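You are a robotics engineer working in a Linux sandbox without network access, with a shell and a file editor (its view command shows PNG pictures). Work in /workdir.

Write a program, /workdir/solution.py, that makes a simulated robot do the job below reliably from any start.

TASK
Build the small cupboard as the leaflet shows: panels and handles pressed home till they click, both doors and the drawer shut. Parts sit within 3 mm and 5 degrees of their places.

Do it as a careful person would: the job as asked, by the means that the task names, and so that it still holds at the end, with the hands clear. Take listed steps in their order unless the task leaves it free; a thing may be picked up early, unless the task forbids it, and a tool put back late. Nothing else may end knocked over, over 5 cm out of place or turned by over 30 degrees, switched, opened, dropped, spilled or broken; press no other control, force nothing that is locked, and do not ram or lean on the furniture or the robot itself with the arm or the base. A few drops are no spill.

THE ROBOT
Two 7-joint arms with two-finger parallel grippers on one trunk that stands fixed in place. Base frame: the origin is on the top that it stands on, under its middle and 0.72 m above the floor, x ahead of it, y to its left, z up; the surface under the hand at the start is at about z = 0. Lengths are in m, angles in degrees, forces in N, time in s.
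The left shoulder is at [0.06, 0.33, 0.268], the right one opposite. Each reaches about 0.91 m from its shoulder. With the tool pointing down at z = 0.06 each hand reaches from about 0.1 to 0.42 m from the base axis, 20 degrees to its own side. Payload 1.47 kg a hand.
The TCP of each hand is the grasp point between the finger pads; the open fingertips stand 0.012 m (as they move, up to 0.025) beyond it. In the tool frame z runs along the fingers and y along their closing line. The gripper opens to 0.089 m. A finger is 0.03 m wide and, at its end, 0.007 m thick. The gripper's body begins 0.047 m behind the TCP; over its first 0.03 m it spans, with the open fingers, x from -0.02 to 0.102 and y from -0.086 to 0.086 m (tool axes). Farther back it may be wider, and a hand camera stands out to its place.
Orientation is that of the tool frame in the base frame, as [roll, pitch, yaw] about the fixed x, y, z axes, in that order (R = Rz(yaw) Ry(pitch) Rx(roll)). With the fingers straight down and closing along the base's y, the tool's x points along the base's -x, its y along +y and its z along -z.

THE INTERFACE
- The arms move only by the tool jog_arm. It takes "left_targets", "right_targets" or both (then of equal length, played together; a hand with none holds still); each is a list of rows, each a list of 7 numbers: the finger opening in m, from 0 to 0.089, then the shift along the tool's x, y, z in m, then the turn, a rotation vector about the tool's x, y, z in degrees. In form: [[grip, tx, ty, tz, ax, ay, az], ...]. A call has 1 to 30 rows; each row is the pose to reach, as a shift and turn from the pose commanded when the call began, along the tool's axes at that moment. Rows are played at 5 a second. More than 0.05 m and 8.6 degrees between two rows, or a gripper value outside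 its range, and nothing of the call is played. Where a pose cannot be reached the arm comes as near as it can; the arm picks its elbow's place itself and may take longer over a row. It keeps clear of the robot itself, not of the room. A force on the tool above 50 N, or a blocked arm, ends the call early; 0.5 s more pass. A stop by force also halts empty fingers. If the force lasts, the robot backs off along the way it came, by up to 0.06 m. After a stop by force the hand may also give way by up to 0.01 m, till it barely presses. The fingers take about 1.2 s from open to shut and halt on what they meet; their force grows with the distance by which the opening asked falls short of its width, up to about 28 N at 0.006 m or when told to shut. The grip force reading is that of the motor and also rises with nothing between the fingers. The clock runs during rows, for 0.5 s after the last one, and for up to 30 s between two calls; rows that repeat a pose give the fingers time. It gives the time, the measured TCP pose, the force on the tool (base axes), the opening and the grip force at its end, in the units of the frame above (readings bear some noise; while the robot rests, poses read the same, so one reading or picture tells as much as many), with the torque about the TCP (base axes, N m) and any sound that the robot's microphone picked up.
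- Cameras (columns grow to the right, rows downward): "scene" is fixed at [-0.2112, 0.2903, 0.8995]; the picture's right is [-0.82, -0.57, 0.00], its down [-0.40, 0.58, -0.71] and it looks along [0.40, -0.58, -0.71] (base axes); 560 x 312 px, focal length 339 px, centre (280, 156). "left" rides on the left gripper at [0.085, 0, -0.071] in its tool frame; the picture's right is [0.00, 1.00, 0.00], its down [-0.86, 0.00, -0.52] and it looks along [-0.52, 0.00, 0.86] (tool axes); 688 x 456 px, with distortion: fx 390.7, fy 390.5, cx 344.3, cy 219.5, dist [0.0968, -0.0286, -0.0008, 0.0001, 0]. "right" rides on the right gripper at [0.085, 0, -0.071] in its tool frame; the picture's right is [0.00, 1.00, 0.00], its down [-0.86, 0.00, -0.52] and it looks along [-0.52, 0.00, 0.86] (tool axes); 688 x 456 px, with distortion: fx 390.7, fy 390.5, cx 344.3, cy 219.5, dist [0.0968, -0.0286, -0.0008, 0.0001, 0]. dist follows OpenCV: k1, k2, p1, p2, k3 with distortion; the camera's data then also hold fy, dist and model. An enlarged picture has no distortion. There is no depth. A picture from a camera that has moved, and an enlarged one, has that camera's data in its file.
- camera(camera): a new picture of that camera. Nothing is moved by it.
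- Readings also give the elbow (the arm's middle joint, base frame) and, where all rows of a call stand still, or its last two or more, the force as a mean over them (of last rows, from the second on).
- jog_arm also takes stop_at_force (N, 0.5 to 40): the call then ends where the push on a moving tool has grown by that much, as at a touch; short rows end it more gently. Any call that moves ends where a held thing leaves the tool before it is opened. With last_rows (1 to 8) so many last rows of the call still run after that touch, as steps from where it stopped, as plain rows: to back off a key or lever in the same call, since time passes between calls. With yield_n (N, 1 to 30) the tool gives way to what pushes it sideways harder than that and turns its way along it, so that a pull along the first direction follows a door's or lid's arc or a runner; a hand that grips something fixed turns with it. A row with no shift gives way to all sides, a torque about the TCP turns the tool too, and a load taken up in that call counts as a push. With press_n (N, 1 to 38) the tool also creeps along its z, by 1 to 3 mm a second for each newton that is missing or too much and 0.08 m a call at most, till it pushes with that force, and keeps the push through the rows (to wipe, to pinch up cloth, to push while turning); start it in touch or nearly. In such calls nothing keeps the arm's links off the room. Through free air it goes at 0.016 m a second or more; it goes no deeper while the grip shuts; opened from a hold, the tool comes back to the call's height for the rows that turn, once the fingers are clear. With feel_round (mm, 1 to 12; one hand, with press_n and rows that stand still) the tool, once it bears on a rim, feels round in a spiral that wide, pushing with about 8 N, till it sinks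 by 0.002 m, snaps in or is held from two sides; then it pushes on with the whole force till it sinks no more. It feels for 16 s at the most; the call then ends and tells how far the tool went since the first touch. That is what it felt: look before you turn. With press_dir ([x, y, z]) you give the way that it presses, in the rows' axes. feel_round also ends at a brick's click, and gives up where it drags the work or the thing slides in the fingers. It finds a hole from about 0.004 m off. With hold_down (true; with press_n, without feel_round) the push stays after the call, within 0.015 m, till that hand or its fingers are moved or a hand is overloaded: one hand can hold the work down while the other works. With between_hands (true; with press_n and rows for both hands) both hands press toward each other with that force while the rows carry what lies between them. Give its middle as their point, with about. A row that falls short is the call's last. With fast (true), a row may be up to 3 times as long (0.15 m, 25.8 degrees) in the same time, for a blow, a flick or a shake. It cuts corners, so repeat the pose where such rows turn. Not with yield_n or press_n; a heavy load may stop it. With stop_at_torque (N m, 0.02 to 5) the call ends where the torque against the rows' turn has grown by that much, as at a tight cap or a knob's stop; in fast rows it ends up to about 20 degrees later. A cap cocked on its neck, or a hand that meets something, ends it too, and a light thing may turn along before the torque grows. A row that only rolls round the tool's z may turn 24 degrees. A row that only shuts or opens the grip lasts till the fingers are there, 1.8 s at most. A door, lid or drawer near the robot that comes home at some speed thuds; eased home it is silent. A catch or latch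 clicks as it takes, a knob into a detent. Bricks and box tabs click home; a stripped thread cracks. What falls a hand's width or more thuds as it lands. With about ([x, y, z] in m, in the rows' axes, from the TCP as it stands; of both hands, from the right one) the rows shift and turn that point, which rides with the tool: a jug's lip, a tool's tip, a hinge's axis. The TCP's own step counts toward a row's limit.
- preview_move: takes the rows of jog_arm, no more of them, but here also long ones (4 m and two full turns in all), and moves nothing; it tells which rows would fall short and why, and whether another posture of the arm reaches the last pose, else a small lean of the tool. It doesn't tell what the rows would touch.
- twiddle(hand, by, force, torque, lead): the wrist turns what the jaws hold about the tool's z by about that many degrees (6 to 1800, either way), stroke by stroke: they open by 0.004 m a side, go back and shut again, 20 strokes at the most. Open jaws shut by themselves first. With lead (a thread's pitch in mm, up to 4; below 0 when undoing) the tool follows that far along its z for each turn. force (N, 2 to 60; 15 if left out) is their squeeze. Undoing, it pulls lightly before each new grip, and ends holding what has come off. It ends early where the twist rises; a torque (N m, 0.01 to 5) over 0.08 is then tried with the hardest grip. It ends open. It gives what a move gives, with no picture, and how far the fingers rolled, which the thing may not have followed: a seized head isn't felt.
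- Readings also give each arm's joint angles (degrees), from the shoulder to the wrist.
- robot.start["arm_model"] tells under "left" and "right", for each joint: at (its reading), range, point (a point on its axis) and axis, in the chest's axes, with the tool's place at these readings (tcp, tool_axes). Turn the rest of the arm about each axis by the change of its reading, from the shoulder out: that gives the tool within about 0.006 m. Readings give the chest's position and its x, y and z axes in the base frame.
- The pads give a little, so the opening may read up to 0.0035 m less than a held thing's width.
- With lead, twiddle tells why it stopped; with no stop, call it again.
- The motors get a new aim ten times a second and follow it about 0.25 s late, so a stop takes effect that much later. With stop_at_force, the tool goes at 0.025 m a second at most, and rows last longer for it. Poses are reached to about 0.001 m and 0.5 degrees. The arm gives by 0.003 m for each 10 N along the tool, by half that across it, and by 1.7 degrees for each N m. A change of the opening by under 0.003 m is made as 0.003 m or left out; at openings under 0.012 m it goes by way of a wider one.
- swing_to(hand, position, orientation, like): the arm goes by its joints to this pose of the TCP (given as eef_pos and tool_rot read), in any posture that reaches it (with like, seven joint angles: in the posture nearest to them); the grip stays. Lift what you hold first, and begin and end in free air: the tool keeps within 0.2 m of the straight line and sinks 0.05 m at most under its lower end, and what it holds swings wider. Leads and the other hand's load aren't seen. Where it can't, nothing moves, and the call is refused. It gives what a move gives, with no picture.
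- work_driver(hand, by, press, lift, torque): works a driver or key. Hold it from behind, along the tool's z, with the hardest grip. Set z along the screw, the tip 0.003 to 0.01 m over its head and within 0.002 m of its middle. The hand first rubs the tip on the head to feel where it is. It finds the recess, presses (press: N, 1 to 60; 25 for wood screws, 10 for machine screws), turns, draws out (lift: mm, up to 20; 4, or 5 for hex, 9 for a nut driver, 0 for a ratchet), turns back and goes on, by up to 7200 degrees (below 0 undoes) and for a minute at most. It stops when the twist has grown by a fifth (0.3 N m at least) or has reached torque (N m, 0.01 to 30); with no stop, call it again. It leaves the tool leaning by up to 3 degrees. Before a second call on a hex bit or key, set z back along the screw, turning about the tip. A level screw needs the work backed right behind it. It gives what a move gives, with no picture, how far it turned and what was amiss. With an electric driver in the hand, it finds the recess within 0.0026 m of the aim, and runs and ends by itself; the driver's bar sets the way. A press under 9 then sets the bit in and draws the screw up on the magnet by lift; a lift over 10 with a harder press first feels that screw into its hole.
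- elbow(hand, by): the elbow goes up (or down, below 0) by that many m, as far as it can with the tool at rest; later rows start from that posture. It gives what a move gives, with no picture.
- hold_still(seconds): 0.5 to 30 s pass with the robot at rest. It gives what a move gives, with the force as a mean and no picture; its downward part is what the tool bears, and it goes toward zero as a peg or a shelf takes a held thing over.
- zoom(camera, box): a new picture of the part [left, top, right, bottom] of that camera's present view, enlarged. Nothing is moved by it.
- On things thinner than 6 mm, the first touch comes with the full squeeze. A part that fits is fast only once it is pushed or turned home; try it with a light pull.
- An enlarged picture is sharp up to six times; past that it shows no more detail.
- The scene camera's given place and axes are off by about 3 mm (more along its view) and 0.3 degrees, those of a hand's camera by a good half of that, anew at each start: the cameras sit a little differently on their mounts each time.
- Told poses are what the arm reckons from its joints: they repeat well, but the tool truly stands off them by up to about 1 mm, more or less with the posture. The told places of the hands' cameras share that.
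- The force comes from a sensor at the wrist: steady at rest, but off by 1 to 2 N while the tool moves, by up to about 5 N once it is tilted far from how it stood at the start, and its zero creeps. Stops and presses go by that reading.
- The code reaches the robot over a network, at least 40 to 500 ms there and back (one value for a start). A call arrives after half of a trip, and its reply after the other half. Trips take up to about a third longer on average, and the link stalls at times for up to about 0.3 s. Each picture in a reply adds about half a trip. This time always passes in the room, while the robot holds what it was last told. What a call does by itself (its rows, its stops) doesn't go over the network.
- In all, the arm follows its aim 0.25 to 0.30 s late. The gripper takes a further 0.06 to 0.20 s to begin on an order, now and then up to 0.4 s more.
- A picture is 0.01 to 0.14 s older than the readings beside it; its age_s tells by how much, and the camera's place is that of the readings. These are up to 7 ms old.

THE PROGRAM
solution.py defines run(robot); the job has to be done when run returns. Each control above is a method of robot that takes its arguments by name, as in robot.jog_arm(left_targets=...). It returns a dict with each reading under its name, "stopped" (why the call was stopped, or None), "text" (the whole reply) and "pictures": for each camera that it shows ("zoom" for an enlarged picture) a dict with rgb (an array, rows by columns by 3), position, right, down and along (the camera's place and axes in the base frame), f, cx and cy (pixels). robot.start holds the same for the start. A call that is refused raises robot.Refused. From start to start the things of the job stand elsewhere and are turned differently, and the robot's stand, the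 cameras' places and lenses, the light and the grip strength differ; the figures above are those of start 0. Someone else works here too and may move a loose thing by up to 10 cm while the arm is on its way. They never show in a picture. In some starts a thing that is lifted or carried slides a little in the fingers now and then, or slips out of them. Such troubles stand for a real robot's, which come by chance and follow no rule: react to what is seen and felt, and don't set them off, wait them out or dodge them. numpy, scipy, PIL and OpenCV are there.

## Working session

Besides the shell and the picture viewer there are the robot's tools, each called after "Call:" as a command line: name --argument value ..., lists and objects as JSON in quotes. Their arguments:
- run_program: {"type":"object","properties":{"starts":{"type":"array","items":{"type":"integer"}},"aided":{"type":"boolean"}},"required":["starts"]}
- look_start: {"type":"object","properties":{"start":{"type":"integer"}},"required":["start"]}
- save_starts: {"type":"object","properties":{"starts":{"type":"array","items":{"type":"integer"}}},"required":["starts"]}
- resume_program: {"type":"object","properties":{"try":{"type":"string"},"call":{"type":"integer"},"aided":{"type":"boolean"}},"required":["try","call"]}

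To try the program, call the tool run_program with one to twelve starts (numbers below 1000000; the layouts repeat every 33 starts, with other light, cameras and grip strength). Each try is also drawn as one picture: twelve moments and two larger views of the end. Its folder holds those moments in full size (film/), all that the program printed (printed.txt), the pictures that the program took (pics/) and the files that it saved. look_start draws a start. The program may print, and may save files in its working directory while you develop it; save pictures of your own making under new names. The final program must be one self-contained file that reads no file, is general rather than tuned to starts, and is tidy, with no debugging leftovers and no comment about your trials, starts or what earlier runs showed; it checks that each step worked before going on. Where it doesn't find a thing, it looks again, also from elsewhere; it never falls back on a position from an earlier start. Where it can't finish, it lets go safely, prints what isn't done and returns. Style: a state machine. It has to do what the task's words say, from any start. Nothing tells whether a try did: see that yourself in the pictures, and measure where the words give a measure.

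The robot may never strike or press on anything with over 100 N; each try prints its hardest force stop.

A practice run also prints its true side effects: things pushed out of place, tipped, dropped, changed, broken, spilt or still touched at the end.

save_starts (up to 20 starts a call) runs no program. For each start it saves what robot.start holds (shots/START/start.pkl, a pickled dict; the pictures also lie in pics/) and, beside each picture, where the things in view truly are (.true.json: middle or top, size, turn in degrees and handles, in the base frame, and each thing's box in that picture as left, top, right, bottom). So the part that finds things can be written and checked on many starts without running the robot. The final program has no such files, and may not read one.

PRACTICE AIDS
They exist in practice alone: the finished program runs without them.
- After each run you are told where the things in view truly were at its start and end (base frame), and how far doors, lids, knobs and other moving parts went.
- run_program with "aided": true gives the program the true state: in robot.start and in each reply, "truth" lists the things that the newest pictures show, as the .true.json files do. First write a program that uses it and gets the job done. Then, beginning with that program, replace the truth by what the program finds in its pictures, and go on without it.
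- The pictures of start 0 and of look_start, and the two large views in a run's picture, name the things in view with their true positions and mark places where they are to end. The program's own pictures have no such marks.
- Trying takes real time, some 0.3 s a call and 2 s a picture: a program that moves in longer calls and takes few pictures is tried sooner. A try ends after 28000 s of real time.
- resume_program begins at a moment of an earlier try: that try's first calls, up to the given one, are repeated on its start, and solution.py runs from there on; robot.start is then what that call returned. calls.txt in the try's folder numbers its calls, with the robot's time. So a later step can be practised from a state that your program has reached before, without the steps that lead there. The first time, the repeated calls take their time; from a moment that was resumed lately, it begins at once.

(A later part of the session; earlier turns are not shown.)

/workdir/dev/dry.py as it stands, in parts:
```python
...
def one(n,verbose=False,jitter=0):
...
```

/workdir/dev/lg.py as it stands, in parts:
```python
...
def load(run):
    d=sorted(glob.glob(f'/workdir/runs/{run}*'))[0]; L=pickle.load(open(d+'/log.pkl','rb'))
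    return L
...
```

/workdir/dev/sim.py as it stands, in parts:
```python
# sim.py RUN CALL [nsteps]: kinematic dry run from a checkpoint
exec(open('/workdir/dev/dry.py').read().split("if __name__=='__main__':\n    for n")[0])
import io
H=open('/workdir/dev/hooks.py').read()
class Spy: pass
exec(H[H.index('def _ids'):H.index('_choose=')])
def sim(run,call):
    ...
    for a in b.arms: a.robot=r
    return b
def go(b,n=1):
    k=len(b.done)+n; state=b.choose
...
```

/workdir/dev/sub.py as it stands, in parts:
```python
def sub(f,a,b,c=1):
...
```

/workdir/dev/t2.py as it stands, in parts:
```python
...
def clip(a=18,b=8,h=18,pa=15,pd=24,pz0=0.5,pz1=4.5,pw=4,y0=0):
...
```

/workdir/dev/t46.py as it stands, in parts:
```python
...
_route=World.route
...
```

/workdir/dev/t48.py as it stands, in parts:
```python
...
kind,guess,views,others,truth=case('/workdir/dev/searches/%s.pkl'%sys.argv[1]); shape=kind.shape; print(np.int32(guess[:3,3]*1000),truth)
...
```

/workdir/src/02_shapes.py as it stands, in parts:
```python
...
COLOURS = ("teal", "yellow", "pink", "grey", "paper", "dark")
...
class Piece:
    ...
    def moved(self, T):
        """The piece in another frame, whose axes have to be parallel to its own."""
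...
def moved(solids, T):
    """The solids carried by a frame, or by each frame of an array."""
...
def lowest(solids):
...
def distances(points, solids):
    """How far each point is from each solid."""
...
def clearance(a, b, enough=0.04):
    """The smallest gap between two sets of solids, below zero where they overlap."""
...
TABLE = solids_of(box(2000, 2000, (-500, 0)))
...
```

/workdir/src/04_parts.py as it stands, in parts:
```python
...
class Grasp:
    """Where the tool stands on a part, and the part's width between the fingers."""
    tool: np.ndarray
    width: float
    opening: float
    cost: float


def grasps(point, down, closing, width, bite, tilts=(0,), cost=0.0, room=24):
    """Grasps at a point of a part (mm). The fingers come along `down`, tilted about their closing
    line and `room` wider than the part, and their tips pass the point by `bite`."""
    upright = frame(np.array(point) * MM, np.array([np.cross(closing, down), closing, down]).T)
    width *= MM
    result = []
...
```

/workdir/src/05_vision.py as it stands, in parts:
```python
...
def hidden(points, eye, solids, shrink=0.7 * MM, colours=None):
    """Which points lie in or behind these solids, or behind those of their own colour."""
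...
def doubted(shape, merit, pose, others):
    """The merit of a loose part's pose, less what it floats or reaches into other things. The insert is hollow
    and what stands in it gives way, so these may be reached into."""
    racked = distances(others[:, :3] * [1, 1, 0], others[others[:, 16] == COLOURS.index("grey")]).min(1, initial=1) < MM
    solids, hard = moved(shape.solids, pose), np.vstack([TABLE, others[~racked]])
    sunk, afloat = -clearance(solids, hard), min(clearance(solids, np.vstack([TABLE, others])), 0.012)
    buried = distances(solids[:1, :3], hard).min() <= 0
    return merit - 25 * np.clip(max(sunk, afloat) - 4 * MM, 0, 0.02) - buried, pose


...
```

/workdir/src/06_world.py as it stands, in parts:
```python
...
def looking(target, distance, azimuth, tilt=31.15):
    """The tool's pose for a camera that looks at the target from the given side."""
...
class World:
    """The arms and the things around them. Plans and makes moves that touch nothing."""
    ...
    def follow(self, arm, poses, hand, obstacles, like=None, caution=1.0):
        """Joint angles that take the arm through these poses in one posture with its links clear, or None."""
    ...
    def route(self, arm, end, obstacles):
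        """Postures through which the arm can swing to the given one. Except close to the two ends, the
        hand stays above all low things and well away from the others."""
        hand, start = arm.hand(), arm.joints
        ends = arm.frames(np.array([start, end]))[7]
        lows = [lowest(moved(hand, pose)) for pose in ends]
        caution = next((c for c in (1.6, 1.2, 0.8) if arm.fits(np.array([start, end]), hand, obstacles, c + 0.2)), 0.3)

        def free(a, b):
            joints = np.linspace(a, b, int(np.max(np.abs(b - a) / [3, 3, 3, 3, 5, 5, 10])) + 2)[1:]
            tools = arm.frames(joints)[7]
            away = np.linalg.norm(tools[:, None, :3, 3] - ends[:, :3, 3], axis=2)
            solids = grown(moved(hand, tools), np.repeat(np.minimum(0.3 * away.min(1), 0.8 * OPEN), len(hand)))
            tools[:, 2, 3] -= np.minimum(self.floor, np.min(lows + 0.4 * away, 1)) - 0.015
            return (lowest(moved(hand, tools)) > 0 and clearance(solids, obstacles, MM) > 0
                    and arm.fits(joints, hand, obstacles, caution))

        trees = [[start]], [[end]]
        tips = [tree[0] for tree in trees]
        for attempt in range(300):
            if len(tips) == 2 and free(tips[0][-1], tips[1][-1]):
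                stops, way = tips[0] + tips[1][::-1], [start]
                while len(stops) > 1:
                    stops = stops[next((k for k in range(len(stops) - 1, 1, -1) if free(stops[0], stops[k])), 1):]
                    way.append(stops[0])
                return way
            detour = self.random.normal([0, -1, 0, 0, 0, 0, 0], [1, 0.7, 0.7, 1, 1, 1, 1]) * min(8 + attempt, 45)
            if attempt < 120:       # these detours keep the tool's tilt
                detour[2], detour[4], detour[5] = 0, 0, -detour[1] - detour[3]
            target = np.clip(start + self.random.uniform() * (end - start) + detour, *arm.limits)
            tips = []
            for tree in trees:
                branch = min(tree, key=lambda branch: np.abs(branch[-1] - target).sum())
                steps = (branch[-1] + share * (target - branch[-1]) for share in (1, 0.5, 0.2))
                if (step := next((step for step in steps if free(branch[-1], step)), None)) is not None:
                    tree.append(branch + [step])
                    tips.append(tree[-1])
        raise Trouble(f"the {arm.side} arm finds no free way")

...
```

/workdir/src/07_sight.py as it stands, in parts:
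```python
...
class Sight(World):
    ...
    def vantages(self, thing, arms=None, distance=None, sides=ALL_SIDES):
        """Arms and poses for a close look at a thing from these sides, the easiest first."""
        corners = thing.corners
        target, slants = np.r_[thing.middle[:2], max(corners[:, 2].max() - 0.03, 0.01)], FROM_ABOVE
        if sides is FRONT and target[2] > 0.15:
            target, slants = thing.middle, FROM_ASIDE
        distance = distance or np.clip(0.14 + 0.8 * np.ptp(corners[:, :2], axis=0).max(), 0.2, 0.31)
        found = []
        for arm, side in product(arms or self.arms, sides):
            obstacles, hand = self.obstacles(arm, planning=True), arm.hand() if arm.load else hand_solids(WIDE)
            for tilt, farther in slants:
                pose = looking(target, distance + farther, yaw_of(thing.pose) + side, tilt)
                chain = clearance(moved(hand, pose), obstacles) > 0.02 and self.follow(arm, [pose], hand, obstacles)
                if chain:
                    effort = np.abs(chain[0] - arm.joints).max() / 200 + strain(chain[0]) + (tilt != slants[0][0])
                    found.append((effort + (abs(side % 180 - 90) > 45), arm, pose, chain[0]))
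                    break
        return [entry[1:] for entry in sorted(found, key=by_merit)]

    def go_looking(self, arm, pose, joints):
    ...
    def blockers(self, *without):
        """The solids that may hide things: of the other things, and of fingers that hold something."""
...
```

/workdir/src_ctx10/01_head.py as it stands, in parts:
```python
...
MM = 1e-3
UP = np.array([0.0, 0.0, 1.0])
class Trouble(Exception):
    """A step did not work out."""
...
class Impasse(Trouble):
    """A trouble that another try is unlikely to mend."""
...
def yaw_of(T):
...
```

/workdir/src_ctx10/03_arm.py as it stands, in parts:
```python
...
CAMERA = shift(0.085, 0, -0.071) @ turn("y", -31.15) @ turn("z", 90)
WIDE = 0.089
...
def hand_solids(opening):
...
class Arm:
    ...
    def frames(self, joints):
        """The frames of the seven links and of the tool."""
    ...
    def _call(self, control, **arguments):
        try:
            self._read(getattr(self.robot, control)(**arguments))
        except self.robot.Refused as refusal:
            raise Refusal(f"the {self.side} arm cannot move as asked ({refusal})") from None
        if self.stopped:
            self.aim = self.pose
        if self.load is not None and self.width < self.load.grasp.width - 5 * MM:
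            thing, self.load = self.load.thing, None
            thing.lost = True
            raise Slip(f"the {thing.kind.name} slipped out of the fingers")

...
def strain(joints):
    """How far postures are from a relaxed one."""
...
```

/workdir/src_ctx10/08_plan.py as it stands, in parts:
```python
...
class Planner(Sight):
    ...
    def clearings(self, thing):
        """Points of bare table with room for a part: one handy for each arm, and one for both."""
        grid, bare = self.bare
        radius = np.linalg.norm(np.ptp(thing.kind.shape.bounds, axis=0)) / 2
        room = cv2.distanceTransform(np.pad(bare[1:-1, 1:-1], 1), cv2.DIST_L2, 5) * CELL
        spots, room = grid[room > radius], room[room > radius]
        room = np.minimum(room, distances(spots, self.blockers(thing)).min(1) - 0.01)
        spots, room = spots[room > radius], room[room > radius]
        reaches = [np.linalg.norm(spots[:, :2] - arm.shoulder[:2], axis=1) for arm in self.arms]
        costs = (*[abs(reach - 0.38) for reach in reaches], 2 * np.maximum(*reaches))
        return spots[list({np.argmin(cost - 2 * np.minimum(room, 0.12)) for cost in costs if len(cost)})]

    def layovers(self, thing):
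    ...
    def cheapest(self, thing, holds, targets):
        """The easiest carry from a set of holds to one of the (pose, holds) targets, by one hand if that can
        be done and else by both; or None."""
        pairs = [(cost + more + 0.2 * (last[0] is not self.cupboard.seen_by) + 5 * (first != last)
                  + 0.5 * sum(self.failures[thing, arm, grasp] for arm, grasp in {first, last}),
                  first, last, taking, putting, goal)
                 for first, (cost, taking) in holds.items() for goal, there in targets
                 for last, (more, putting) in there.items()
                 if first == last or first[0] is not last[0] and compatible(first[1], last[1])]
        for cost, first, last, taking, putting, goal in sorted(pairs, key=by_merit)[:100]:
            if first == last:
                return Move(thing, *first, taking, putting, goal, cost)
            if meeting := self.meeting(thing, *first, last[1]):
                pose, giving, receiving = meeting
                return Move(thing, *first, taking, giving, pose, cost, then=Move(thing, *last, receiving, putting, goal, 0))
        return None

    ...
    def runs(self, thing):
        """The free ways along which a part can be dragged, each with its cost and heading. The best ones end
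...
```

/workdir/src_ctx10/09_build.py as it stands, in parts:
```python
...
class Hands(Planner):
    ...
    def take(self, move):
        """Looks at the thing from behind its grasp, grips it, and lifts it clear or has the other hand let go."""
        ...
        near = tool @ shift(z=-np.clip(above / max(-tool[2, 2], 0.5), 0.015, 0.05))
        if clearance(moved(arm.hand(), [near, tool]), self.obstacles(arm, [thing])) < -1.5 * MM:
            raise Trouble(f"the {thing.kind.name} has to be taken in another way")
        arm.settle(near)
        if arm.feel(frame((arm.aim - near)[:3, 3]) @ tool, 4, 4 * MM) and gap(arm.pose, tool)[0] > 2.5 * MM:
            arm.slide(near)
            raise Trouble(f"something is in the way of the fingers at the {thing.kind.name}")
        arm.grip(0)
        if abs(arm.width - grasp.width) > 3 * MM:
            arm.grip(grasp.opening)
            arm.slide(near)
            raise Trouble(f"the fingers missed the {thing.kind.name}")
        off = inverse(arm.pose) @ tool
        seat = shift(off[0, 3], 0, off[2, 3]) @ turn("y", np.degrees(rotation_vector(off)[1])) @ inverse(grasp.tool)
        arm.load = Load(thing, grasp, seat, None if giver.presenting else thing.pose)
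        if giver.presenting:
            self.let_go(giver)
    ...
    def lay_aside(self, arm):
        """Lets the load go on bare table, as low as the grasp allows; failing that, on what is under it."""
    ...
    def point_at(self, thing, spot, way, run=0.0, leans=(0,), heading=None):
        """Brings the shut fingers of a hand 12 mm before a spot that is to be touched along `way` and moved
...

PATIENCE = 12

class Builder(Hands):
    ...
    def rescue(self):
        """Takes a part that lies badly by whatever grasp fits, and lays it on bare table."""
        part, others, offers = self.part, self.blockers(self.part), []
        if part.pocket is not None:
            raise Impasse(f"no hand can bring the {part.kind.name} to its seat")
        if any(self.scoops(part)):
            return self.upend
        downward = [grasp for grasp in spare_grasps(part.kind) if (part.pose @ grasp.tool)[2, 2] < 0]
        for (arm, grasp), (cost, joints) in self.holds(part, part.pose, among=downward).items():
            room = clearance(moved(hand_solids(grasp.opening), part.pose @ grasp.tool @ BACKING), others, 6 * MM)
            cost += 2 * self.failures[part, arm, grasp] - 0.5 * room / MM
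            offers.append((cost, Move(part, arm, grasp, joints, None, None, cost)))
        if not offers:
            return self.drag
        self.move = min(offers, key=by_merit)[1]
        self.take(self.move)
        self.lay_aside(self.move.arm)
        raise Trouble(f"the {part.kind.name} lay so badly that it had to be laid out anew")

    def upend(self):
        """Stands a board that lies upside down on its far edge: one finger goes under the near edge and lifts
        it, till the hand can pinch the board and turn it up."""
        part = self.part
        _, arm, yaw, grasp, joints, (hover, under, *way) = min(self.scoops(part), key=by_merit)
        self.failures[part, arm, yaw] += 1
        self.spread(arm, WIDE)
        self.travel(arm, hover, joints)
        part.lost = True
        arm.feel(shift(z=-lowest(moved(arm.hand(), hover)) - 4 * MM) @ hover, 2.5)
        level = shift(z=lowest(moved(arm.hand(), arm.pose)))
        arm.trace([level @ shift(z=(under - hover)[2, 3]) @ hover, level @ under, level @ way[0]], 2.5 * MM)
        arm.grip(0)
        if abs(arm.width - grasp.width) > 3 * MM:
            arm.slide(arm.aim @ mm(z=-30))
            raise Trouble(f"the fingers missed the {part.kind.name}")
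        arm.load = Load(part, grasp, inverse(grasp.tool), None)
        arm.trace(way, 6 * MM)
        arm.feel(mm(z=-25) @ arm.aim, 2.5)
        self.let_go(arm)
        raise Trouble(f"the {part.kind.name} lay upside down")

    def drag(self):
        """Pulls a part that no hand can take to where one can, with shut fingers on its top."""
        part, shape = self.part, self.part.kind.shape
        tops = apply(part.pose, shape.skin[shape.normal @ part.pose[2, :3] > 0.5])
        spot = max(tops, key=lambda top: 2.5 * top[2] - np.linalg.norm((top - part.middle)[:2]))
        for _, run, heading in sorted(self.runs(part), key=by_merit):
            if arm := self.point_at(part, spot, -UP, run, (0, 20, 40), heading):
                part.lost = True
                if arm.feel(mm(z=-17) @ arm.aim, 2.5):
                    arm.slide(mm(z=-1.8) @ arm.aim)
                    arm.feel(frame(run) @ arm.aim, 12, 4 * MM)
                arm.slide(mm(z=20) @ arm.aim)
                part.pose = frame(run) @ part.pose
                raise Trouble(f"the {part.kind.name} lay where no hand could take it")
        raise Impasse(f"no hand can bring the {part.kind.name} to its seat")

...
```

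```bash
cd /workdir; cat > /tmp/e.py <<'EOF'
exec(open('/workdir/dev/sub.py').read())
sub('src/05_vision.py','''    """The merit of a loose part's pose, less what it floats or reaches into other things. The insert is hollow
    and what stands in it gives way, so these may be reached into."""
    racked = distances(others[:, :3] * [1, 1, 0], others[others[:, 16] == COLOURS.index("grey")]).min(1, initial=1) < MM
    solids, hard = moved(shape.solids, pose), np.vstack([TABLE, others[~racked]])
''','''    """The merit of a loose part's pose, less what it floats or reaches into other things. The insert is hollow,
    what stands in it gives way and the leaflet is only roughly known, so these may be reached into."""
    colours = np.take(COLOURS, others[:, 16].astype(int))
    racked = distances(others[:, :3] * [1, 1, 0], others[colours == "grey"]).min(1, initial=1) < MM
    solids, hard = moved(shape.solids, pose), np.vstack([TABLE, others[~racked & (colours != "paper")]])
''')
sub('src/03_arm.py','''self.width < self.load.grasp.width - 5 * MM:''','''self.width < max(self.load.grasp.width - 5 * MM, self.load.grasp.width / 3):''')
EOF
python /tmp/e.py; python dev/t48.py 036_280_154 0.25 2>&1 | tail -5; grep -n "width" runs/036_start280/out.txt | head -0; grep -n -B3 -A12 "PLAN drawer" runs/036_start280/out.txt | cut -c1-170 | sed -n 1,90p
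```

```text
[ 597 -540    7] [{'name': 'small drawer', 'centre': [0.591, -0.544, 0.057], 'size': [0.174, 0.124, 0.054], 'yaw': 126.0, 'tilt': 117, 'foot_top_z': [-0.01, 0.124]}, {'name': 'small drawer', 'centre': [0.578, -0.545, 0.055], 'size': [0.174, 0.124, 0.054], 'yaw': 153.0, 'tilt': 122, 'foot_top_z': [-0.012, 0.122]}]
hunt 8 [ 595 -543   50] 57 0.704
   0.82>0.82 [ 595 -542   52] 56;hunt 2000 [ 593 -543   55] 61 0.670
hunt 24 [ 593 -545   53] 57 0.673
   0.82>0.82 [ 595 -542   52] 56;   0.88>0.88 [ 592 -544   56] 116;   0.20>0.20 [ 596 -542   73] 123;   0.28>0.28 [ 602 -546   75] 63;   0.14>0.14 [ 602 -557   93] 74;   0.16>0.16 [ 598 -541   43] 19;   0.12>0.02 [ 602 -555   88] 105;   0.13>0.13 [ 599 -542   43] 160;488-The carrying handle is in.
489-  v140 r observe cupboard [ 0.1 -0.3  0. ] [0.  0.  0.1] q0.88 err [-0.  -1.7] 0.5 
490-   truth: cup [ 0.7 -1.6] 0.5 | carrying  [  0.   0. 243.] y0 t0
491:#1053 t2223 PLAN drawer right g0 cost 0.4 final True q [-33  37   0  93   0  49  10] -> [ -4 -31  15 149   8  61 161]
492-  v141 r observe drawer [-0.1 -1.9  0. ] [0.  0.  0.6] q0.92 err [-2.3 -1. ] 0.5 
493-FAULT ('drop', 0.16, 0.15, 0)
494-   #1063 r bring z207.1 F[ 0.7 -0.4  0.4] w49.6  thud
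495-Trouble: dropped on purpose.
496-  v144 pinpoint drawer [  -3.1 -150.7    5. ] [13.6  0.7  4.9] q0.64
497-  v144 seek drawer 606.8 -537.2 10.3 y-38.3 t71.0 q0.71
498-  v147 pinpoint drawer [ 0.4 -0.2 -0.5] [ 0.4 -0.2  0.2] q0.75
499-  v147 seek drawer 607.3 -537.1 10.0 y-38.4 t71.4 q0.76
500-  v147 lying drawer 647.5 -494.7 0.0 y137.7 t0.0 q0.39
501-  confirm drawer True 607.3 -537.1 10.0 y-38.4 t71.4 False err [ 2.2 -0.2] 0.6 tilt 71/111
502-  v148 r observe cupboard [0.1 0.1 0. ] [ 0.  0. -0.] q0.84 err [ 0.1 -1.7] 0.5 
503-   truth: cup [ 0.8 -1.5] 0.5 | carrying  [  0.   0. 243.] y0 t0
504:#1082 t2297 PLAN drawer right g11 cost 8.5 final False q [-47  32   0 115  73  78  31] -> [ 31  27   0 110   0  42  31]
505-  v149 r observe drawer [  0.    4.3 -12.7] [0.  0.2 0.1] q0.46 err [2.4 4.1] 0.8 tilt 71/111 
506-Trouble: the fingers missed the drawer.
507:#1093 t2350 PLAN drawer right g21 cost 8.5 final False q [-45  55   0  75  71  82  48] -> [39 53  0 65  0 60 84]
508-  v150 r observe drawer [ -4.4  19.2 -56.9] [ -0.  -10.8  -3.6] q0.26 err [-11.1  21.8] 4.2 tilt 71/117 NOT SEEN
509-Trouble: the drawer is not where it was.
510-  v153 pinpoint drawer [-5.9 -5.6  7.7] [ -6.4 -13.3  -5.9] q0.74
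511-  v153 seek drawer 597.0 -540.6 7.1 y-53.0 t65.0 q0.75
512-  v156 pinpoint drawer [ 0.6  0.1 -0.2] [ 0.2 -0.6  0.5] q0.75
513-  v156 seek drawer 618.9 -525.6 -0.7 y-53.4 t80.5 q0.69
514-  v156 lying drawer 558.6 -569.8 34.4 y126.7 t129.3 q0.44
515-  confirm drawer True 597.6 -540.9 7.0 y-53.3 t65.2 False err [1.1 0.1] 0.7 tilt 65/117
516-  v157 r observe cupboard [-0.2  0.2  0. ] [ 0.  0. -0.] q0.84 err [-0.  -1.4] 0.5 
517-   truth: cup [ 0.5 -1.3] 0.5 | carrying  [  0.   0. 243.] y0 t0
518:#1115 t2438 PLAN drawer right g16 cost 8.6 final False q [ -44   41    0   97   79   65 -135] -> [ 34  54   0  62   0  62 -55]
519-  v158 r observe drawer [ 0.1 -0.4  0.8] [-0.  -0.4 -0.2] q0.76 err [ 1.2 -0.3] 0.2 tilt 65/117 
520-   #1131 r put_down z70.5 F[ 0.3 -0.2  0.2] w0.0  
521-   #1132 r put_down z53.0 F[ 0.2  0.2 -0.3] w0.0  
522:#1134 t2511 PLAN drawer right g3 cost 0.1 final True q [33 34  0 99  0 46 33] -> [ 11 -30   0 149   0  60 -10]
523-  v159 r observe drawer [0. 0. 0.] [0. 0. 0.] q-0.33 err [-27.7 575.1] 27.0 tilt 0/122 NOT SEEN
524-Trouble: the drawer is not where it was.
525-  v162 pinpoint drawer [0. 0. 0.] [0. 0. 0.] q-0.33
526-  v162 seek drawer 313.4 -180.7 104.4 y22.5 t92.0 q0.89
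527-  v165 pinpoint drawer [ 25.   22.  -14.1] [6.1 1.7 4.8] q0.88
528-  v165 seek drawer 312.3 -134.1 80.6 y17.2 t106.7 q0.77
529-  v165 lying drawer 323.4 -136.5 104.5 y-164.2 t90.0 q0.74
530-  confirm drawer True 342.1 -184.9 82.8 y20.9 t86.0 False err [-94.2  52.4] -42.1 tilt 86/122
531-  v166 r observe cupboard [-0.1 -0.5  0. ] [0.  0.  0.2] q-0.09 err [-0.2 -1.9] 0.7 NOT SEEN
532-  v167 r observe cupboard [-0.4  0.4  0. ] [ 0.  0. -0.] q-0.15 err [-0.4 -1. ] 0.5 NOT SEEN
533-  v168 r observe cupboard [-1.3 -9.9  0. ] [  0.    0.  -14.2] q0.21 err [  1.5 -11.3] -13.7 NOT SEEN
534-Trouble: the cupboard is not where it was.
```

```bash
cd /workdir; cat runs/03*/out.txt | grep -oE ' w[0-9]+\.[0-9] ' | sort | uniq -c | sort -k2.2 -n | awk '{printf "%s:%s ",$2,$1}' | fold -w 2000; echo; grep -hE "PLAN drawer (left|right) g([6-9]|1[0-9]|2[0-5]) " runs/03*/out.txt | wc -l; grep -E "PLAN (plinth|cupboard)" runs/03*/out.txt | head -5
```

```text
w3.9:1 w4.1:1 w49.1:1 w49.9:1 w54.9:1 w8.4:1 w29.9:2 w30.0:2 w45.5:2 w45.6:2 w49.2:2 w49.3:2 w49.5:2 w50.1:2 w50.4:2 w50.5:2 w6.7:2 w84.0:2 w11.6:3 w12.4:3 w12.5:3 w4.0:3 w49.7:3 w35.9:4 w49.6:5 w88.4:5 w20.7:6 w50.0:8 w16.7:10 w21.8:10 w88.8:10 w11.8:11 w16.8:18 w36.0:18 w16.6:24 w12.2:43 w21.9:65 w22.1:75 w8.2:94 w12.1:99 w22.0:127 w7.9:161 w11.9:221 w16.3:224 w16.5:243 w12.0:276 w10.1:359 w16.4:383 w0.0:430 w8.1:500 w8.0:643 w10.0:849 w9.9:873 
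3
runs/033_start201/out.txt:#67 t147 PLAN plinth right g5 cost 6.3 final False q [-63  79  90 146 121 -77  94] -> [ 56 -35 -45 173 -50  63 163]
runs/033_start201/out.txt:#200 t387 PLAN cupboard right g21 cost 0.2 final False q [ 12 -36   0 168   0  47  33] -> [ 11 -29   0 164   0  44  31]
runs/033_start201/out.txt:#713 t1357 PLAN cupboard right g6 cost 0.1 final False q [ -6 -49   0 148   0  80 -73] -> [-10 -42   0 145   0  77 -57]
runs/033_start214/out.txt:#29 t77 PLAN plinth left g3 cost 0.4 final False q [73 56  0 60  0 62 76] -> [68 47  0 77  0 54 91]
runs/033_start214/out.txt:#102 t229 PLAN cupboard left g0 cost 0.1 final False q [ 68  23   0 106   0  50 -88] -> [ 71  32   0  92   0  55 -41]
```

```bash
cd /workdir; cat > /tmp/e.py <<'EOF'
exec(open('/workdir/dev/sub.py').read())
sub('src/04_parts.py','''    cost: float


def grasps(''','''    cost: float

    def missed(self, width):
        """Whether fingers that have shut to this width hold something else, or nothing."""
        return abs(width - self.width) > min(3 * MM, self.width / 2)


def grasps(''')
sub('src/09_build.py','abs(arm.width - grasp.width) > 3 * MM','grasp.missed(arm.width)',2)
sub('src/07_sight.py','''        found = []
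        for arm, side in product(arms or self.arms, sides):
            obstacles, hand = self.obstacles(arm, planning=True), arm.hand() if arm.load else hand_solids(WIDE)
            for tilt, farther in slants:
                pose = looking(target, distance + farther, yaw_of(thing.pose) + side, tilt)
                chain = clearance(moved(hand, pose), obstacles) > 0.02 and self.follow(arm, [pose], hand, obstacles)
                if chain:
                    effort = np.abs(chain[0] - arm.joints).max() / 200 + strain(chain[0]) + (tilt != slants[0][0])
                    found.append((effort + (abs(side % 180 - 90) > 45), arm, pose, chain[0]))
                    break
        return [entry[1:] for entry in sorted(found, key=by_merit)]
''','''        screens, found = self.blockers(thing), []
        for arm, side in product(arms or self.arms, sides):
            obstacles, hand = self.obstacles(arm, planning=True), arm.hand() if arm.load else hand_solids(WIDE)
            poses = [looking(target, distance + more, yaw_of(thing.pose) + side, tilt) for tilt, more in slants]
            flaws = [(tilt != slants[0][0]) + 3 * (hidden(corners, (pose @ CAMERA)[:3, 3], screens).mean() > 0.7)
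                     for pose, (tilt, _) in zip(poses, slants)]
            for flaw, pose in sorted(zip(flaws, poses), key=by_merit):
                chain = clearance(moved(hand, pose), obstacles) > 0.02 and self.follow(arm, [pose], hand, obstacles)
                if chain:
                    effort = np.abs(chain[0] - arm.joints).max() / 200 + strain(chain[0]) + flaw
                    found.append((effort + (abs(side % 180 - 90) > 45), arm, pose, chain[0]))
                    break
        return [entry[1:] for entry in sorted(found, key=by_merit)]
''')
sub('src/09_build.py','''        """Takes a part that lies badly by whatever grasp fits, and lays it on bare table."""
        part, others, offers = self.part, self.blockers(self.part), []
        if part.pocket is not None:
            raise Impasse(f"no hand can bring the {part.kind.name} to its seat")
        if any''','''        """Takes a part that lies or leans badly by whatever grasp fits, to set it down anew."""
        part, others, offers, pocket = self.part, self.blockers(self.part), [], self.part.pocket
        if any''')
sub('src/09_build.py','''        self.lay_aside(self.move.arm)
        raise Trouble(f"the {part.kind.name} lay so badly that it had to be laid out anew")''','''        self.move.arm.load.origin = None if pocket is None else self.insert.pose @ pocket
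        raise Trouble(f"the {part.kind.name} lay badly")''')
sub('src/09_build.py','''        for _, run, heading in sorted(self.runs(part), key=by_merit):
            if arm := self.point_at(part, spot, -UP, run, (0, 20, 40), heading):
                part.lost = True
''','''        part.lost = True
        for _, run, heading in sorted(self.runs(part), key=by_merit):
            if arm := self.point_at(part, spot, -UP, run, (0, 20, 40), heading):
''')
sub('src/09_build.py','PATIENCE = 12','PATIENCE = 20')
sub('src/08_plan.py','''0.5 * sum(self.failures[thing, arm, grasp] for''','''0.5 * sum(self.failures[thing, arm, grasp] ** 2 for''')
sub('src/08_plan.py','''        room = np.minimum(room, distances(spots, self.blockers(thing)).min(1) - 0.01)
        spots, room = spots[room > radius], room[room > radius]
        reaches = [np.linalg.norm(spots[:, :2] - arm.shoulder[:2], axis=1) for arm in self.arms]
        costs = (*[abs(reach - 0.38) for reach in reaches], 2 * np.maximum(*reaches))
        return spots[list({np.argmin(cost - 2 * np.minimum(room, 0.12)) for cost in costs if len(cost)})]
''','''        room = np.minimum(room, distances(spots, self.blockers(thing)).min(1) - 0.01)
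        spots, room = spots[room > radius], room[room > radius]
        bother = 4 * np.maximum(0, 0.22 - spots[:, 0]) * (np.abs(spots[:, 1]) < 0.4) - 2 * np.minimum(room, 0.12)
        reaches = [abs(np.linalg.norm(spots[:, :2] - arm.shoulder[:2], axis=1) - 0.38) for arm in self.arms]
        return spots[list({np.argmin(cost + bother) for cost in (*reaches, 2 * np.maximum(*reaches)) if len(cost)})]
''')
sub('src/06_world.py','''            target = np.clip(start + self.random.uniform() * (end - start) + detour, *arm.limits)
''','''            halfway = start + self.random.uniform() * (end - start)
            if attempt > 20 and attempt % 2:
                halfway[1:6], detour = self.parked[arm][1:6], detour / 2
            target = np.clip(halfway + detour, *arm.limits)
''')
EOF
python /tmp/e.py; time python dev/t46.py 2>&1 | tail -30
```

```text
[('leaflet', array([571, -68, 131], dtype=int32)), ('insert', array([314, 250,  13], dtype=int32)), ('low back', array([  1, 161,   5], dtype=int32)), ('low side', array([205, 314,  43], dtype=int32)), ('low side', array([203, 190,  43], dtype=int32)), ('drawer', array([ 546, -489,   27], dtype=int32)), ('carrying handle', array([ 130, -158,    7], dtype=int32)), ('cupboard', array([191, -21,  76], dtype=int32)), ('top', array([403, -93,  16], dtype=int32))]
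[array([-145,  -19,   -4,  124,   -1,   75,    1], dtype=int32), array([-130,  -85,    7,  157, -147,  -39,   81], dtype=int32)] [array([-150,  -19,    0,  124,    0,   74,    0], dtype=int32), array([-150,  -19,    0,  124,    0,   74,    0], dtype=int32)]
route right [-130  -85    7  157 -147  -39   81] [62  9 45 99 -6 74 18] [-65 166 286]
[1.8, 1.4, 1, 0.7, 0.5, 0.3] 0.04 0.04
[1.8, 1.4, 1, 0.7, 0.5, 0.3] 0.04 0.02082762364662539
the right arm finds no free way
[[ 0.26 -0.25  0.  ]
 [ 0.48  0.49  0.  ]
 [ 0.36 -0.54  0.  ]]
[[-130  -85    7  157 -147  -39   81]
 [-150  -19    0  124    0   74    0]]
0.014186859130859375
the right arm finds no free way
5.340486764907837
the right arm finds no free way
4.189516067504883
real	0m27.043s
user	0m27.044s
sys	0m0.114s
```

```bash
cd /workdir; cat > dev/t49.py <<'EOF'
exec(open('/workdir/dev/sim.py').read().split("if __name__=='__main__' and len")[0])
b=sim('036_start285',563); arm=b.right
ob=b.obstacles(arm); end=np.array([62,9,45,99,-6,74,18.]); q0=arm.joints
for a,e in ((q0,end),(b.parked[arm],end)):
  for seed in range(5):
    arm.joints=a; t=time.time(); b.random=np.random.default_rng(seed)
    try: print(np.int32(World.route(b,arm,e,ob))[1:-1].tolist(),end=' ')
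    except Trouble as x: print(x,end=' ')
    print('%.1f'%(time.time()-t))
EOF
python - <<'EOF'
exec(open('/workdir/dev/sub.py').read())
sub('src/06_world.py','attempt > 20 and attempt % 2:','attempt > 20 and attempt % 3 == 0:')
sub('src/06_world.py','for attempt in range(300):','for attempt in range(600):')
EOF
python dev/t49.py
```

```text
the right arm finds no free way 9.1
the right arm finds no free way 10.9
[[-26, -37, 0, 133, 0, 83, 33], [59, -41, -8, 155, 13, 72, 32], [66, 0, 32, 110, 0, 73, 16]] 2.6
the right arm finds no free way 11.2
the right arm finds no free way 11.1
[[41, -14, 34, 128, 11, 81, 18], [59, 4, 44, 103, -5, 73, 17]] 6.8
[[57, -29, 11, 144, 25, 68, 10]] 6.6
the right arm finds no free way 10.4
the right arm finds no free way 10.5
the right arm finds no free way 10.4
```

```bash
cd /workdir; python - <<'EOF'
exec(open('/workdir/dev/sub.py').read())
sub('src/06_world.py','''            halfway = start + self.random.uniform() * (end - start)
            if attempt > 20 and attempt % 3 == 0:
                halfway[1:6], detour = self.parked[arm][1:6], detour / 2
''','''            halfway = start + self.random.uniform() * (end - start)
            if attempt > 20 and attempt % 3 == 0:
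                halfway[1:6], detour = self.parked[arm][1:6], detour / 2
            if attempt > 60 and attempt % 3 == 1:
                halfway, detour = min(trees, key=len)[-1][-1], detour / 3
            if attempt == 200:
                caution = min(caution, 1.0)
''')
EOF
python dev/t49.py
```

```text
the right arm finds no free way 10.0
[[43, -9, 39, 124, 6, 75, 22], [60, -3, 39, 107, 0, 75, 11]] 4.0
[[40, -9, 29, 112, 2, 103, -15], [49, -4, 41, 113, -7, 79, 0], [52, -3, 44, 113, -9, 73, 3]] 3.9
[[-37, -45, 0, 105, 0, 120, 49], [49, -27, 0, 135, -60, 110, 54], [56, 3, 46, 107, -2, 75, 6]] 2.9
the right arm finds no free way 6.5
the right arm finds no free way 6.3
[[41, -36, 25, 132, 42, 65, 18], [68, -1, 30, 108, 17, 74, 3]] 3.0
[[40, -9, 29, 112, 2, 103, -15], [49, -4, 41, 113, -7, 79, 0], [52, -3, 44, 113, -9, 73, 3]] 3.4
[[39, -27, 0, 135, -60, 110, 12], [56, 3, 46, 107, -2, 75, 6]] 2.7
the right arm finds no free way 6.3
```

```bash
cd /workdir; cat dev/dryall.sh; dev/dryall.sh 0 32; cut -c1-200 /tmp/c.txt
```

```text
#!/bin/bash
export OMP_NUM_THREADS=1 OPENBLAS_NUM_THREADS=1; cd /workdir
(python -W ignore dev/dry.py $(seq $1 2 $2) > /tmp/a.txt & python -W ignore dev/dry.py $(seq $(($1+1)) 2 $2) > /tmp/b.txt; wait); cat /tmp/a.txt /tmp/b.txt | sed 's/calls.*slow [0-9.]*//' | cut -c1-150 > /tmp/c.txt
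Still running in the background as job /tmp/bash_jobs.1000/13600bec373e (pid 14304).
```

```bash
cd /workdir; for r in runs/029* runs/033* runs/034*; do n=$(grep -c "slipped out" $r/out.txt); t=$(grep -c "Trouble" $r/out.txt); echo "$(basename $r) slips $n troubles $t: $(grep Trouble $r/out.txt | sed 's/Trouble: the //' | cut -c1-45 | uniq -c | awk '{$1=$1};1' | head -6 | tr '\n' ';')"; done
```

```text
029_start165 slips 2 troubles 5: 1 shelf does not go into its seat.;2 shelf slipped out of the fingers.;2 Trouble: no hand can bring the shelf to its s;
029_start166 slips 0 troubles 0: 
029_start169 slips 2 troubles 4: 1 fingers missed the door handle.;1 shelf slipped out of the fingers.;1 drawer does not go into its seat.;1 drawer slipped out of the fingers.;
029_start171 slips 0 troubles 2: 1 fingers missed the door handle.;1 door handle is not where it was.;
029_start172 slips 0 troubles 0: 
029_start174 slips 1 troubles 5: 1 fingers missed the door handle.;1 door handle is not where it was.;1 low side slipped out of the fingers.;2 Trouble: no hand can bring the low side to it;
029_start175 slips 0 troubles 2: 1 fingers missed the door handle.;1 door handle is not where it was.;
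029_start176 slips 1 troubles 1: 1 door handle slipped out of the fingers.;
033_start200 slips 0 troubles 0: 
033_start201 slips 1 troubles 2: 1 Trouble: not found: top.;1 low side slipped out of the fingers.;
033_start203 slips 0 troubles 1: 1 fingers missed the carrying handle.;
033_start206 slips 0 troubles 0: 
033_start211 slips 0 troubles 2: 1 fingers missed the door handle.;1 right arm falls short of its goal.;
033_start214 slips 0 troubles 0: 
033_start216 slips 0 troubles 1: 1 door handle does not go into its seat.;
033_start217 slips 0 troubles 8: 1 fingers missed the carrying handle.;5 cupboard is not where it was.;2 drawer does not go into its seat.;
033_start220 slips 0 troubles 13: 1 fingers missed the door handle.;12 cupboard is not where it was.;
033_start221 slips 0 troubles 0: 
033_start222 slips 0 troubles 1: 1 drawer stands ajar.;
033_start228 slips 0 troubles 13: 1 drawer does not go into its seat.;12 cupboard is not where it was.;
034_start250 slips 0 troubles 0: 
034_start253 slips 1 troubles 4: 1 door handle slipped out of the fingers.;1 door handle does not go into its seat.;1 cupboard is not where it was.;1 cupboard is not to be found.;
034_start254 slips 0 troubles 0: 
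034_start255 slips 1 troubles 12: 1 shelf slipped out of the fingers.;11 shelf lay where no hand could take it.;
034_start256 slips 0 troubles 0: 
034_start257 slips 0 troubles 0: 
034_start258 slips 0 troubles 0: 
034_start259 slips 1 troubles 1: 1 shelf slipped out of the fingers.;
034_start260 slips 0 troubles 1: 1 fingers missed the top.;
034_start261 slips 0 troubles 0: 
034_start262 slips 2 troubles 2: 2 drawer slipped out of the fingers.;
034_start263 slips 0 troubles 0: 
```

```bash
cd /workdir; cut -c1-170 /tmp/c.txt
```

```text
 0 R R L R R R R R R R R R R>R R F4(55,19) z0.40 t97| left 0  cpu 43
 2 L L L L L L10 R10 L L R R10 R L>R R>L F4(55,-19) z0.65 t97| left 0  cpu 63
 4 L L L L L L10 R R L R10 L10 L L>L Lcup(8,20)>R F3(55,19) z0.43 t97| left 0  cpu 44
 6 R R R R R R R R10 R R R R R>R R F4(55,19) z0.47 t97| left 0  cpu 28
 8 L L L L L L R R R R R8 R R>R R F4(55,19) z0.47 t97| left 0  cpu 36 
      LINKS in fetch>take>settle>slide>trace door handle 
      LINKS in fetch>take>feel door handle 
      LINKS in fetch>take>grip door handle 
      LINKS in fetch>take>slide>trace door handle
10 L Lcup(26,45)>L L L L R R R10 R R R R R>R R F4(55,19) z0.33 t97| left 0  cpu 66
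12 L L L L L R18 ? ? R R R R R>R R F4(55,19) z0.50 t97| left 0  cpu 22
14 L L L L L L10 R L R R R10 R R10>R R F3(55,-19) z0.49 t97| left 0  cpu 37
16 Lcup(56,20)>L Lcup(36,45)>R R R R R R R R R R R R>R R F4(55,-19) z0.65 t97| left 0  cpu 53
18 L L Lcup(36,0)>R L R R R10 R10 R R R R R>R Rcup(26,45)>R F4(55,-19) z0.43 t97| left 0  cpu 49
20 L L R R R R10 R R R R R R R>R Rcup(8,45)>R F4(55,-19) z0.43 t97| left 0  cpu 38
22 L L L L L R ? R L R R10 R L>R Rcup(51,0)>R F2(45,-19) z0.56 t97| left 0  cpu 40 
      NODOORPOKE
24 L L L L L L10>L R L L L R8 R R>R R F4(55,-19) z0.60 t97| left 0  cpu 63
26 L L L L L L R L R R R18 R R10>R R F1(55,-49) z0.54 t97| left 0  cpu 42
28 R R R R R R R10 L R R R10 R R>R R F4(55,19) z0.34 t97| left 0  cpu 36
30 L L L L R ? ? R R10 L18 L10 L L>L Lcup(51,0)>R10 F3(55,19) z0.44 t97| left 0  cpu 39
32 L L L L L L R L L R8 L L L>L R F4(55,-19) z0.40 t97| left 0  cpu 33
 1 R L L R R R R R10 R R R R R>R R F4(55,-19) z0.33 t97| left 0  cpu 36
 3 R10cup(56,90)>R R R R10 R10 R10 R10 R R L R R R>R Rcup(103,0)>R F4(55,-19) z0.38 t97| left 0  cpu 57
 5 L L L L L L20>L10 L L R R R8 R R>R R F4(45,19) z0.43 t97| left 0  cpu 57
 7 L L L L L R R L L R L L R>L R F4(55,19) z1.02 t135| left 0  cpu 43
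 9 L Lcup(56,0)>L L R R R R R10 R L L R R>R R F4(55,-19) z0.35 t97| left 0  cpu 46
11 R R R R R R10 R10 R R R R R R>R R F4(55,19) z0.44 t97| left 0  cpu 29
13 L L L L L L10 L20>L L L R L L R10>L Lcup(51,0)>R10 F1(35,-48) z0.50 t97| left 0  cpu 54
15 R R R R R R10 R R R R R R R>R R F4(55,-19) z0.44 t97| left 0  cpu 29
17 L L R R R R R10 L L L R R R>R R F4(55,-19) z0.42 t97| left 0  cpu 39
19 L L Lcup(26,0)>L L R10 R R10 R10 R R R R R>R Rcup(112,0)>R F4(55,-19) z0.65 t97| left 0  cpu 54 
      NODOORPOKE in  door handle
21 R R L L L R ? R R R R10 R L10>R R F4(55,19) z0.43 t97| left 0  cpu 36
23 L R R R R R R R R R R R R>R Rcup(26,0)>R F4(55,-19) z0.42 t97| left 0  cpu 41 
      NODOORPOKE
25 L L L L L R R R L L10 L L L>L R F2(45,19) z0.48 t97| left 0  cpu 34
27 L R R R R R R R R R R R R>R R F4(55,19) z0.37 t97| left 0  cpu 36
29 L Lcup(56,0)>R R R R R R R R R R8 R R>R R F4(55,-19) z0.43 t97| left 0  cpu 46 
      CAL2 in measure tall back
31 L L L L L L ? L L R10 L L L>L L F4(55,-19) z0.37 t97| left 0  cpu 37
```

```bash
cd /workdir; cat > dev/t50.py <<'EOF'
exec(open('/workdir/dev/dry.py').read().split("if __name__=='__main__':\n    for n")[0])
_route=World.route
def route(s,arm,end,obstacles):
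    t=time.time(); r=_route(s,arm,end,obstacles)
    T=arm.frames(np.vstack([np.linspace(a,b,10) for a,b in zip(r,r[1:])]))[7]
    if T[:,2,3].max()>max(T[0,2,3],T[-1,2,3])+.15 or len(r)>3: sys.stdout.write('%s %s z %.2f %.2f %.2f tilt %.0f %s %.1fs\n'%(arm.side,arm.load and arm.load.thing.kind.name,T[0,2,3],T[:,2,3].max(),T[-1,2,3],np.degrees(np.arccos(-T[:,2,2].max())),np.int32(r).tolist(),time.time()-t))
    return r
World.route=route
for n in sys.argv[1:]: one(int(n))
EOF
export OMP_NUM_THREADS=1; (python -W ignore dev/t50.py 7 2 > /tmp/a.txt & python -W ignore dev/t50.py 16 19 > /tmp/b.txt; wait); cat /tmp/a.txt /tmp/b.txt | cut -c1-260
```

```text
right None z 0.30 0.35 0.20 tilt 0 [[-149, -19, 0, 124, 0, 74, 0], [11, 23, 0, 66, 0, 89, -79], [59, 27, 0, 71, 0, 81, -112], [70, 51, 0, 44, 0, 84, -122]] 0.3s
right carrying handle z 0.19 0.70 0.53 tilt 135 [[45, -32, -30, 149, 161, -60, -86], [-9, -25, 30, 140, -60, -77, 149]] 0.0s
right drawer z 0.22 1.02 0.23 tilt 105 [[0, 18, 0, 94, 0, 66, 95], [-1, -34, 20, 50, 21, 53, 128], [60, 50, 0, 42, 0, 86, 67]] 2.8s
 7 L L L L L R R L L R L L R>L R F4(55,19) z1.02 t135| left 0 calls 450 t976 views 55 vias 6 slow 2.8 cpu 48
left None z 0.30 0.30 0.19 tilt 0 [[-150, -19, 0, 124, 0, 74, 0], [40, -16, 0, 122, 0, 73, -91], [66, -3, 0, 120, 0, 63, -78], [55, 3, 0, 119, 0, 57, -95]] 0.2s
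 2 L L L L L L10 R10 L L R R10 R L>R R>L F4(55,-19) z0.65 t97| left 0 calls 449 t972 views 53 vias 5 slow 0.2 cpu 58
16 Lcup(56,20)>L Lcup(36,45)>R R R R R R R R R R R R>R R F4(55,-19) z0.65 t97| left 0 calls 434 t937 views 51 vias 1 slow 0.1 cpu 55
19 L L Lcup(26,0)>L L R10 R R10 R10 R R R R R>R Rcup(112,0)>R F4(55,-19) z0.65 t97| left 0 calls 445 t970 views 53 vias 8 slow 0.1 cpu 53 
      NODOORPOKE in check door handle
```

```bash
cd /workdir; python - <<'EOF'
exec(open('/workdir/dev/sub.py').read())
sub('src/06_world.py','''        lows = [lowest(moved(hand, pose)) for pose in ends]
''','''        lows, ceiling = [lowest(moved(hand, pose)) for pose in ends], ends[:, 2, 3].max() + 0.25
''')
sub('src/06_world.py','''            tools = arm.frames(joints)[7]
            away''','''            tools = arm.frames(joints)[7]
            if tools[:, 2, 3].max() > ceiling:
                return False
            away''')
sub('src/06_world.py','''                caution = min(caution, 1.0)
''','''                caution, ceiling = min(caution, 1.0), np.inf
''')
EOF
export OMP_NUM_THREADS=1; (python -W ignore dev/t50.py 7 2 > /tmp/a.txt & python -W ignore dev/t50.py 16 24 > /tmp/b.txt; wait); cat /tmp/a.txt /tmp/b.txt | cut -c1-260; dev/mk.sh
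```

```text
right None z 0.30 0.35 0.20 tilt 0 [[-149, -19, 0, 124, 0, 74, 0], [11, 23, 0, 66, 0, 89, -79], [59, 27, 0, 71, 0, 81, -112], [70, 51, 0, 44, 0, 84, -122]] 0.2s
right carrying handle z 0.19 0.70 0.53 tilt 135 [[45, -32, -30, 149, 161, -60, -86], [-9, -25, 30, 140, -60, -77, 149]] 0.0s
right drawer z 0.22 0.44 0.23 tilt 6 [[0, 18, 0, 94, 0, 66, 95], [48, -31, 2, 113, 0, 93, 100], [66, 42, 0, 47, 3, 85, 73], [60, 50, 0, 42, 0, 86, 67]] 1.9s
 7 L L L L L R R L L R L L R>L R F4(55,19) z0.70 t135| left 0 calls 450 t976 views 55 vias 7 slow 1.9 cpu 49
left None z 0.30 0.30 0.19 tilt 0 [[-150, -19, 0, 124, 0, 74, 0], [40, -16, 0, 122, 0, 73, -91], [66, -3, 0, 120, 0, 63, -78], [55, 3, 0, 119, 0, 57, -95]] 0.3s
 2 L L L L L L10 R10 L L R R10 R L>R R>L F4(55,-19) z0.65 t97| left 0 calls 449 t972 views 53 vias 5 slow 0.3 cpu 62
16 Lcup(56,20)>L Lcup(36,45)>R R R R R R R R R R R R>R R F4(55,-19) z0.65 t97| left 0 calls 434 t937 views 51 vias 1 slow 0.1 cpu 56
right None z 0.30 0.46 0.20 tilt 0 [[-149, -19, 0, 124, 0, 74, 0], [-31, -6, 0, 84, 0, 101, -77], [67, 35, 0, 71, 0, 73, -157]] 0.1s
right None z 0.37 0.59 0.18 tilt 0 [[80, -15, 0, 109, 0, 86, -47], [62, 0, 0, 53, 0, 127, -63], [63, 31, 0, 46, 0, 101, -44], [70, 55, 0, 40, 0, 83, -44]] 0.1s
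right drawer z 0.22 0.45 0.28 tilt 0 [[-6, 2, 0, 115, 0, 61, 94], [29, -31, 0, 108, 0, 103, 55], [46, 1, 0, 106, 0, 71, 28]] 0.2s
24 L L L L L L10>L R L L L R8 R R>R R F4(55,-19) z0.60 t97| left 0 calls 448 t970 views 53 vias 10 slow 0.2 cpu 63
2703 solution.py
```

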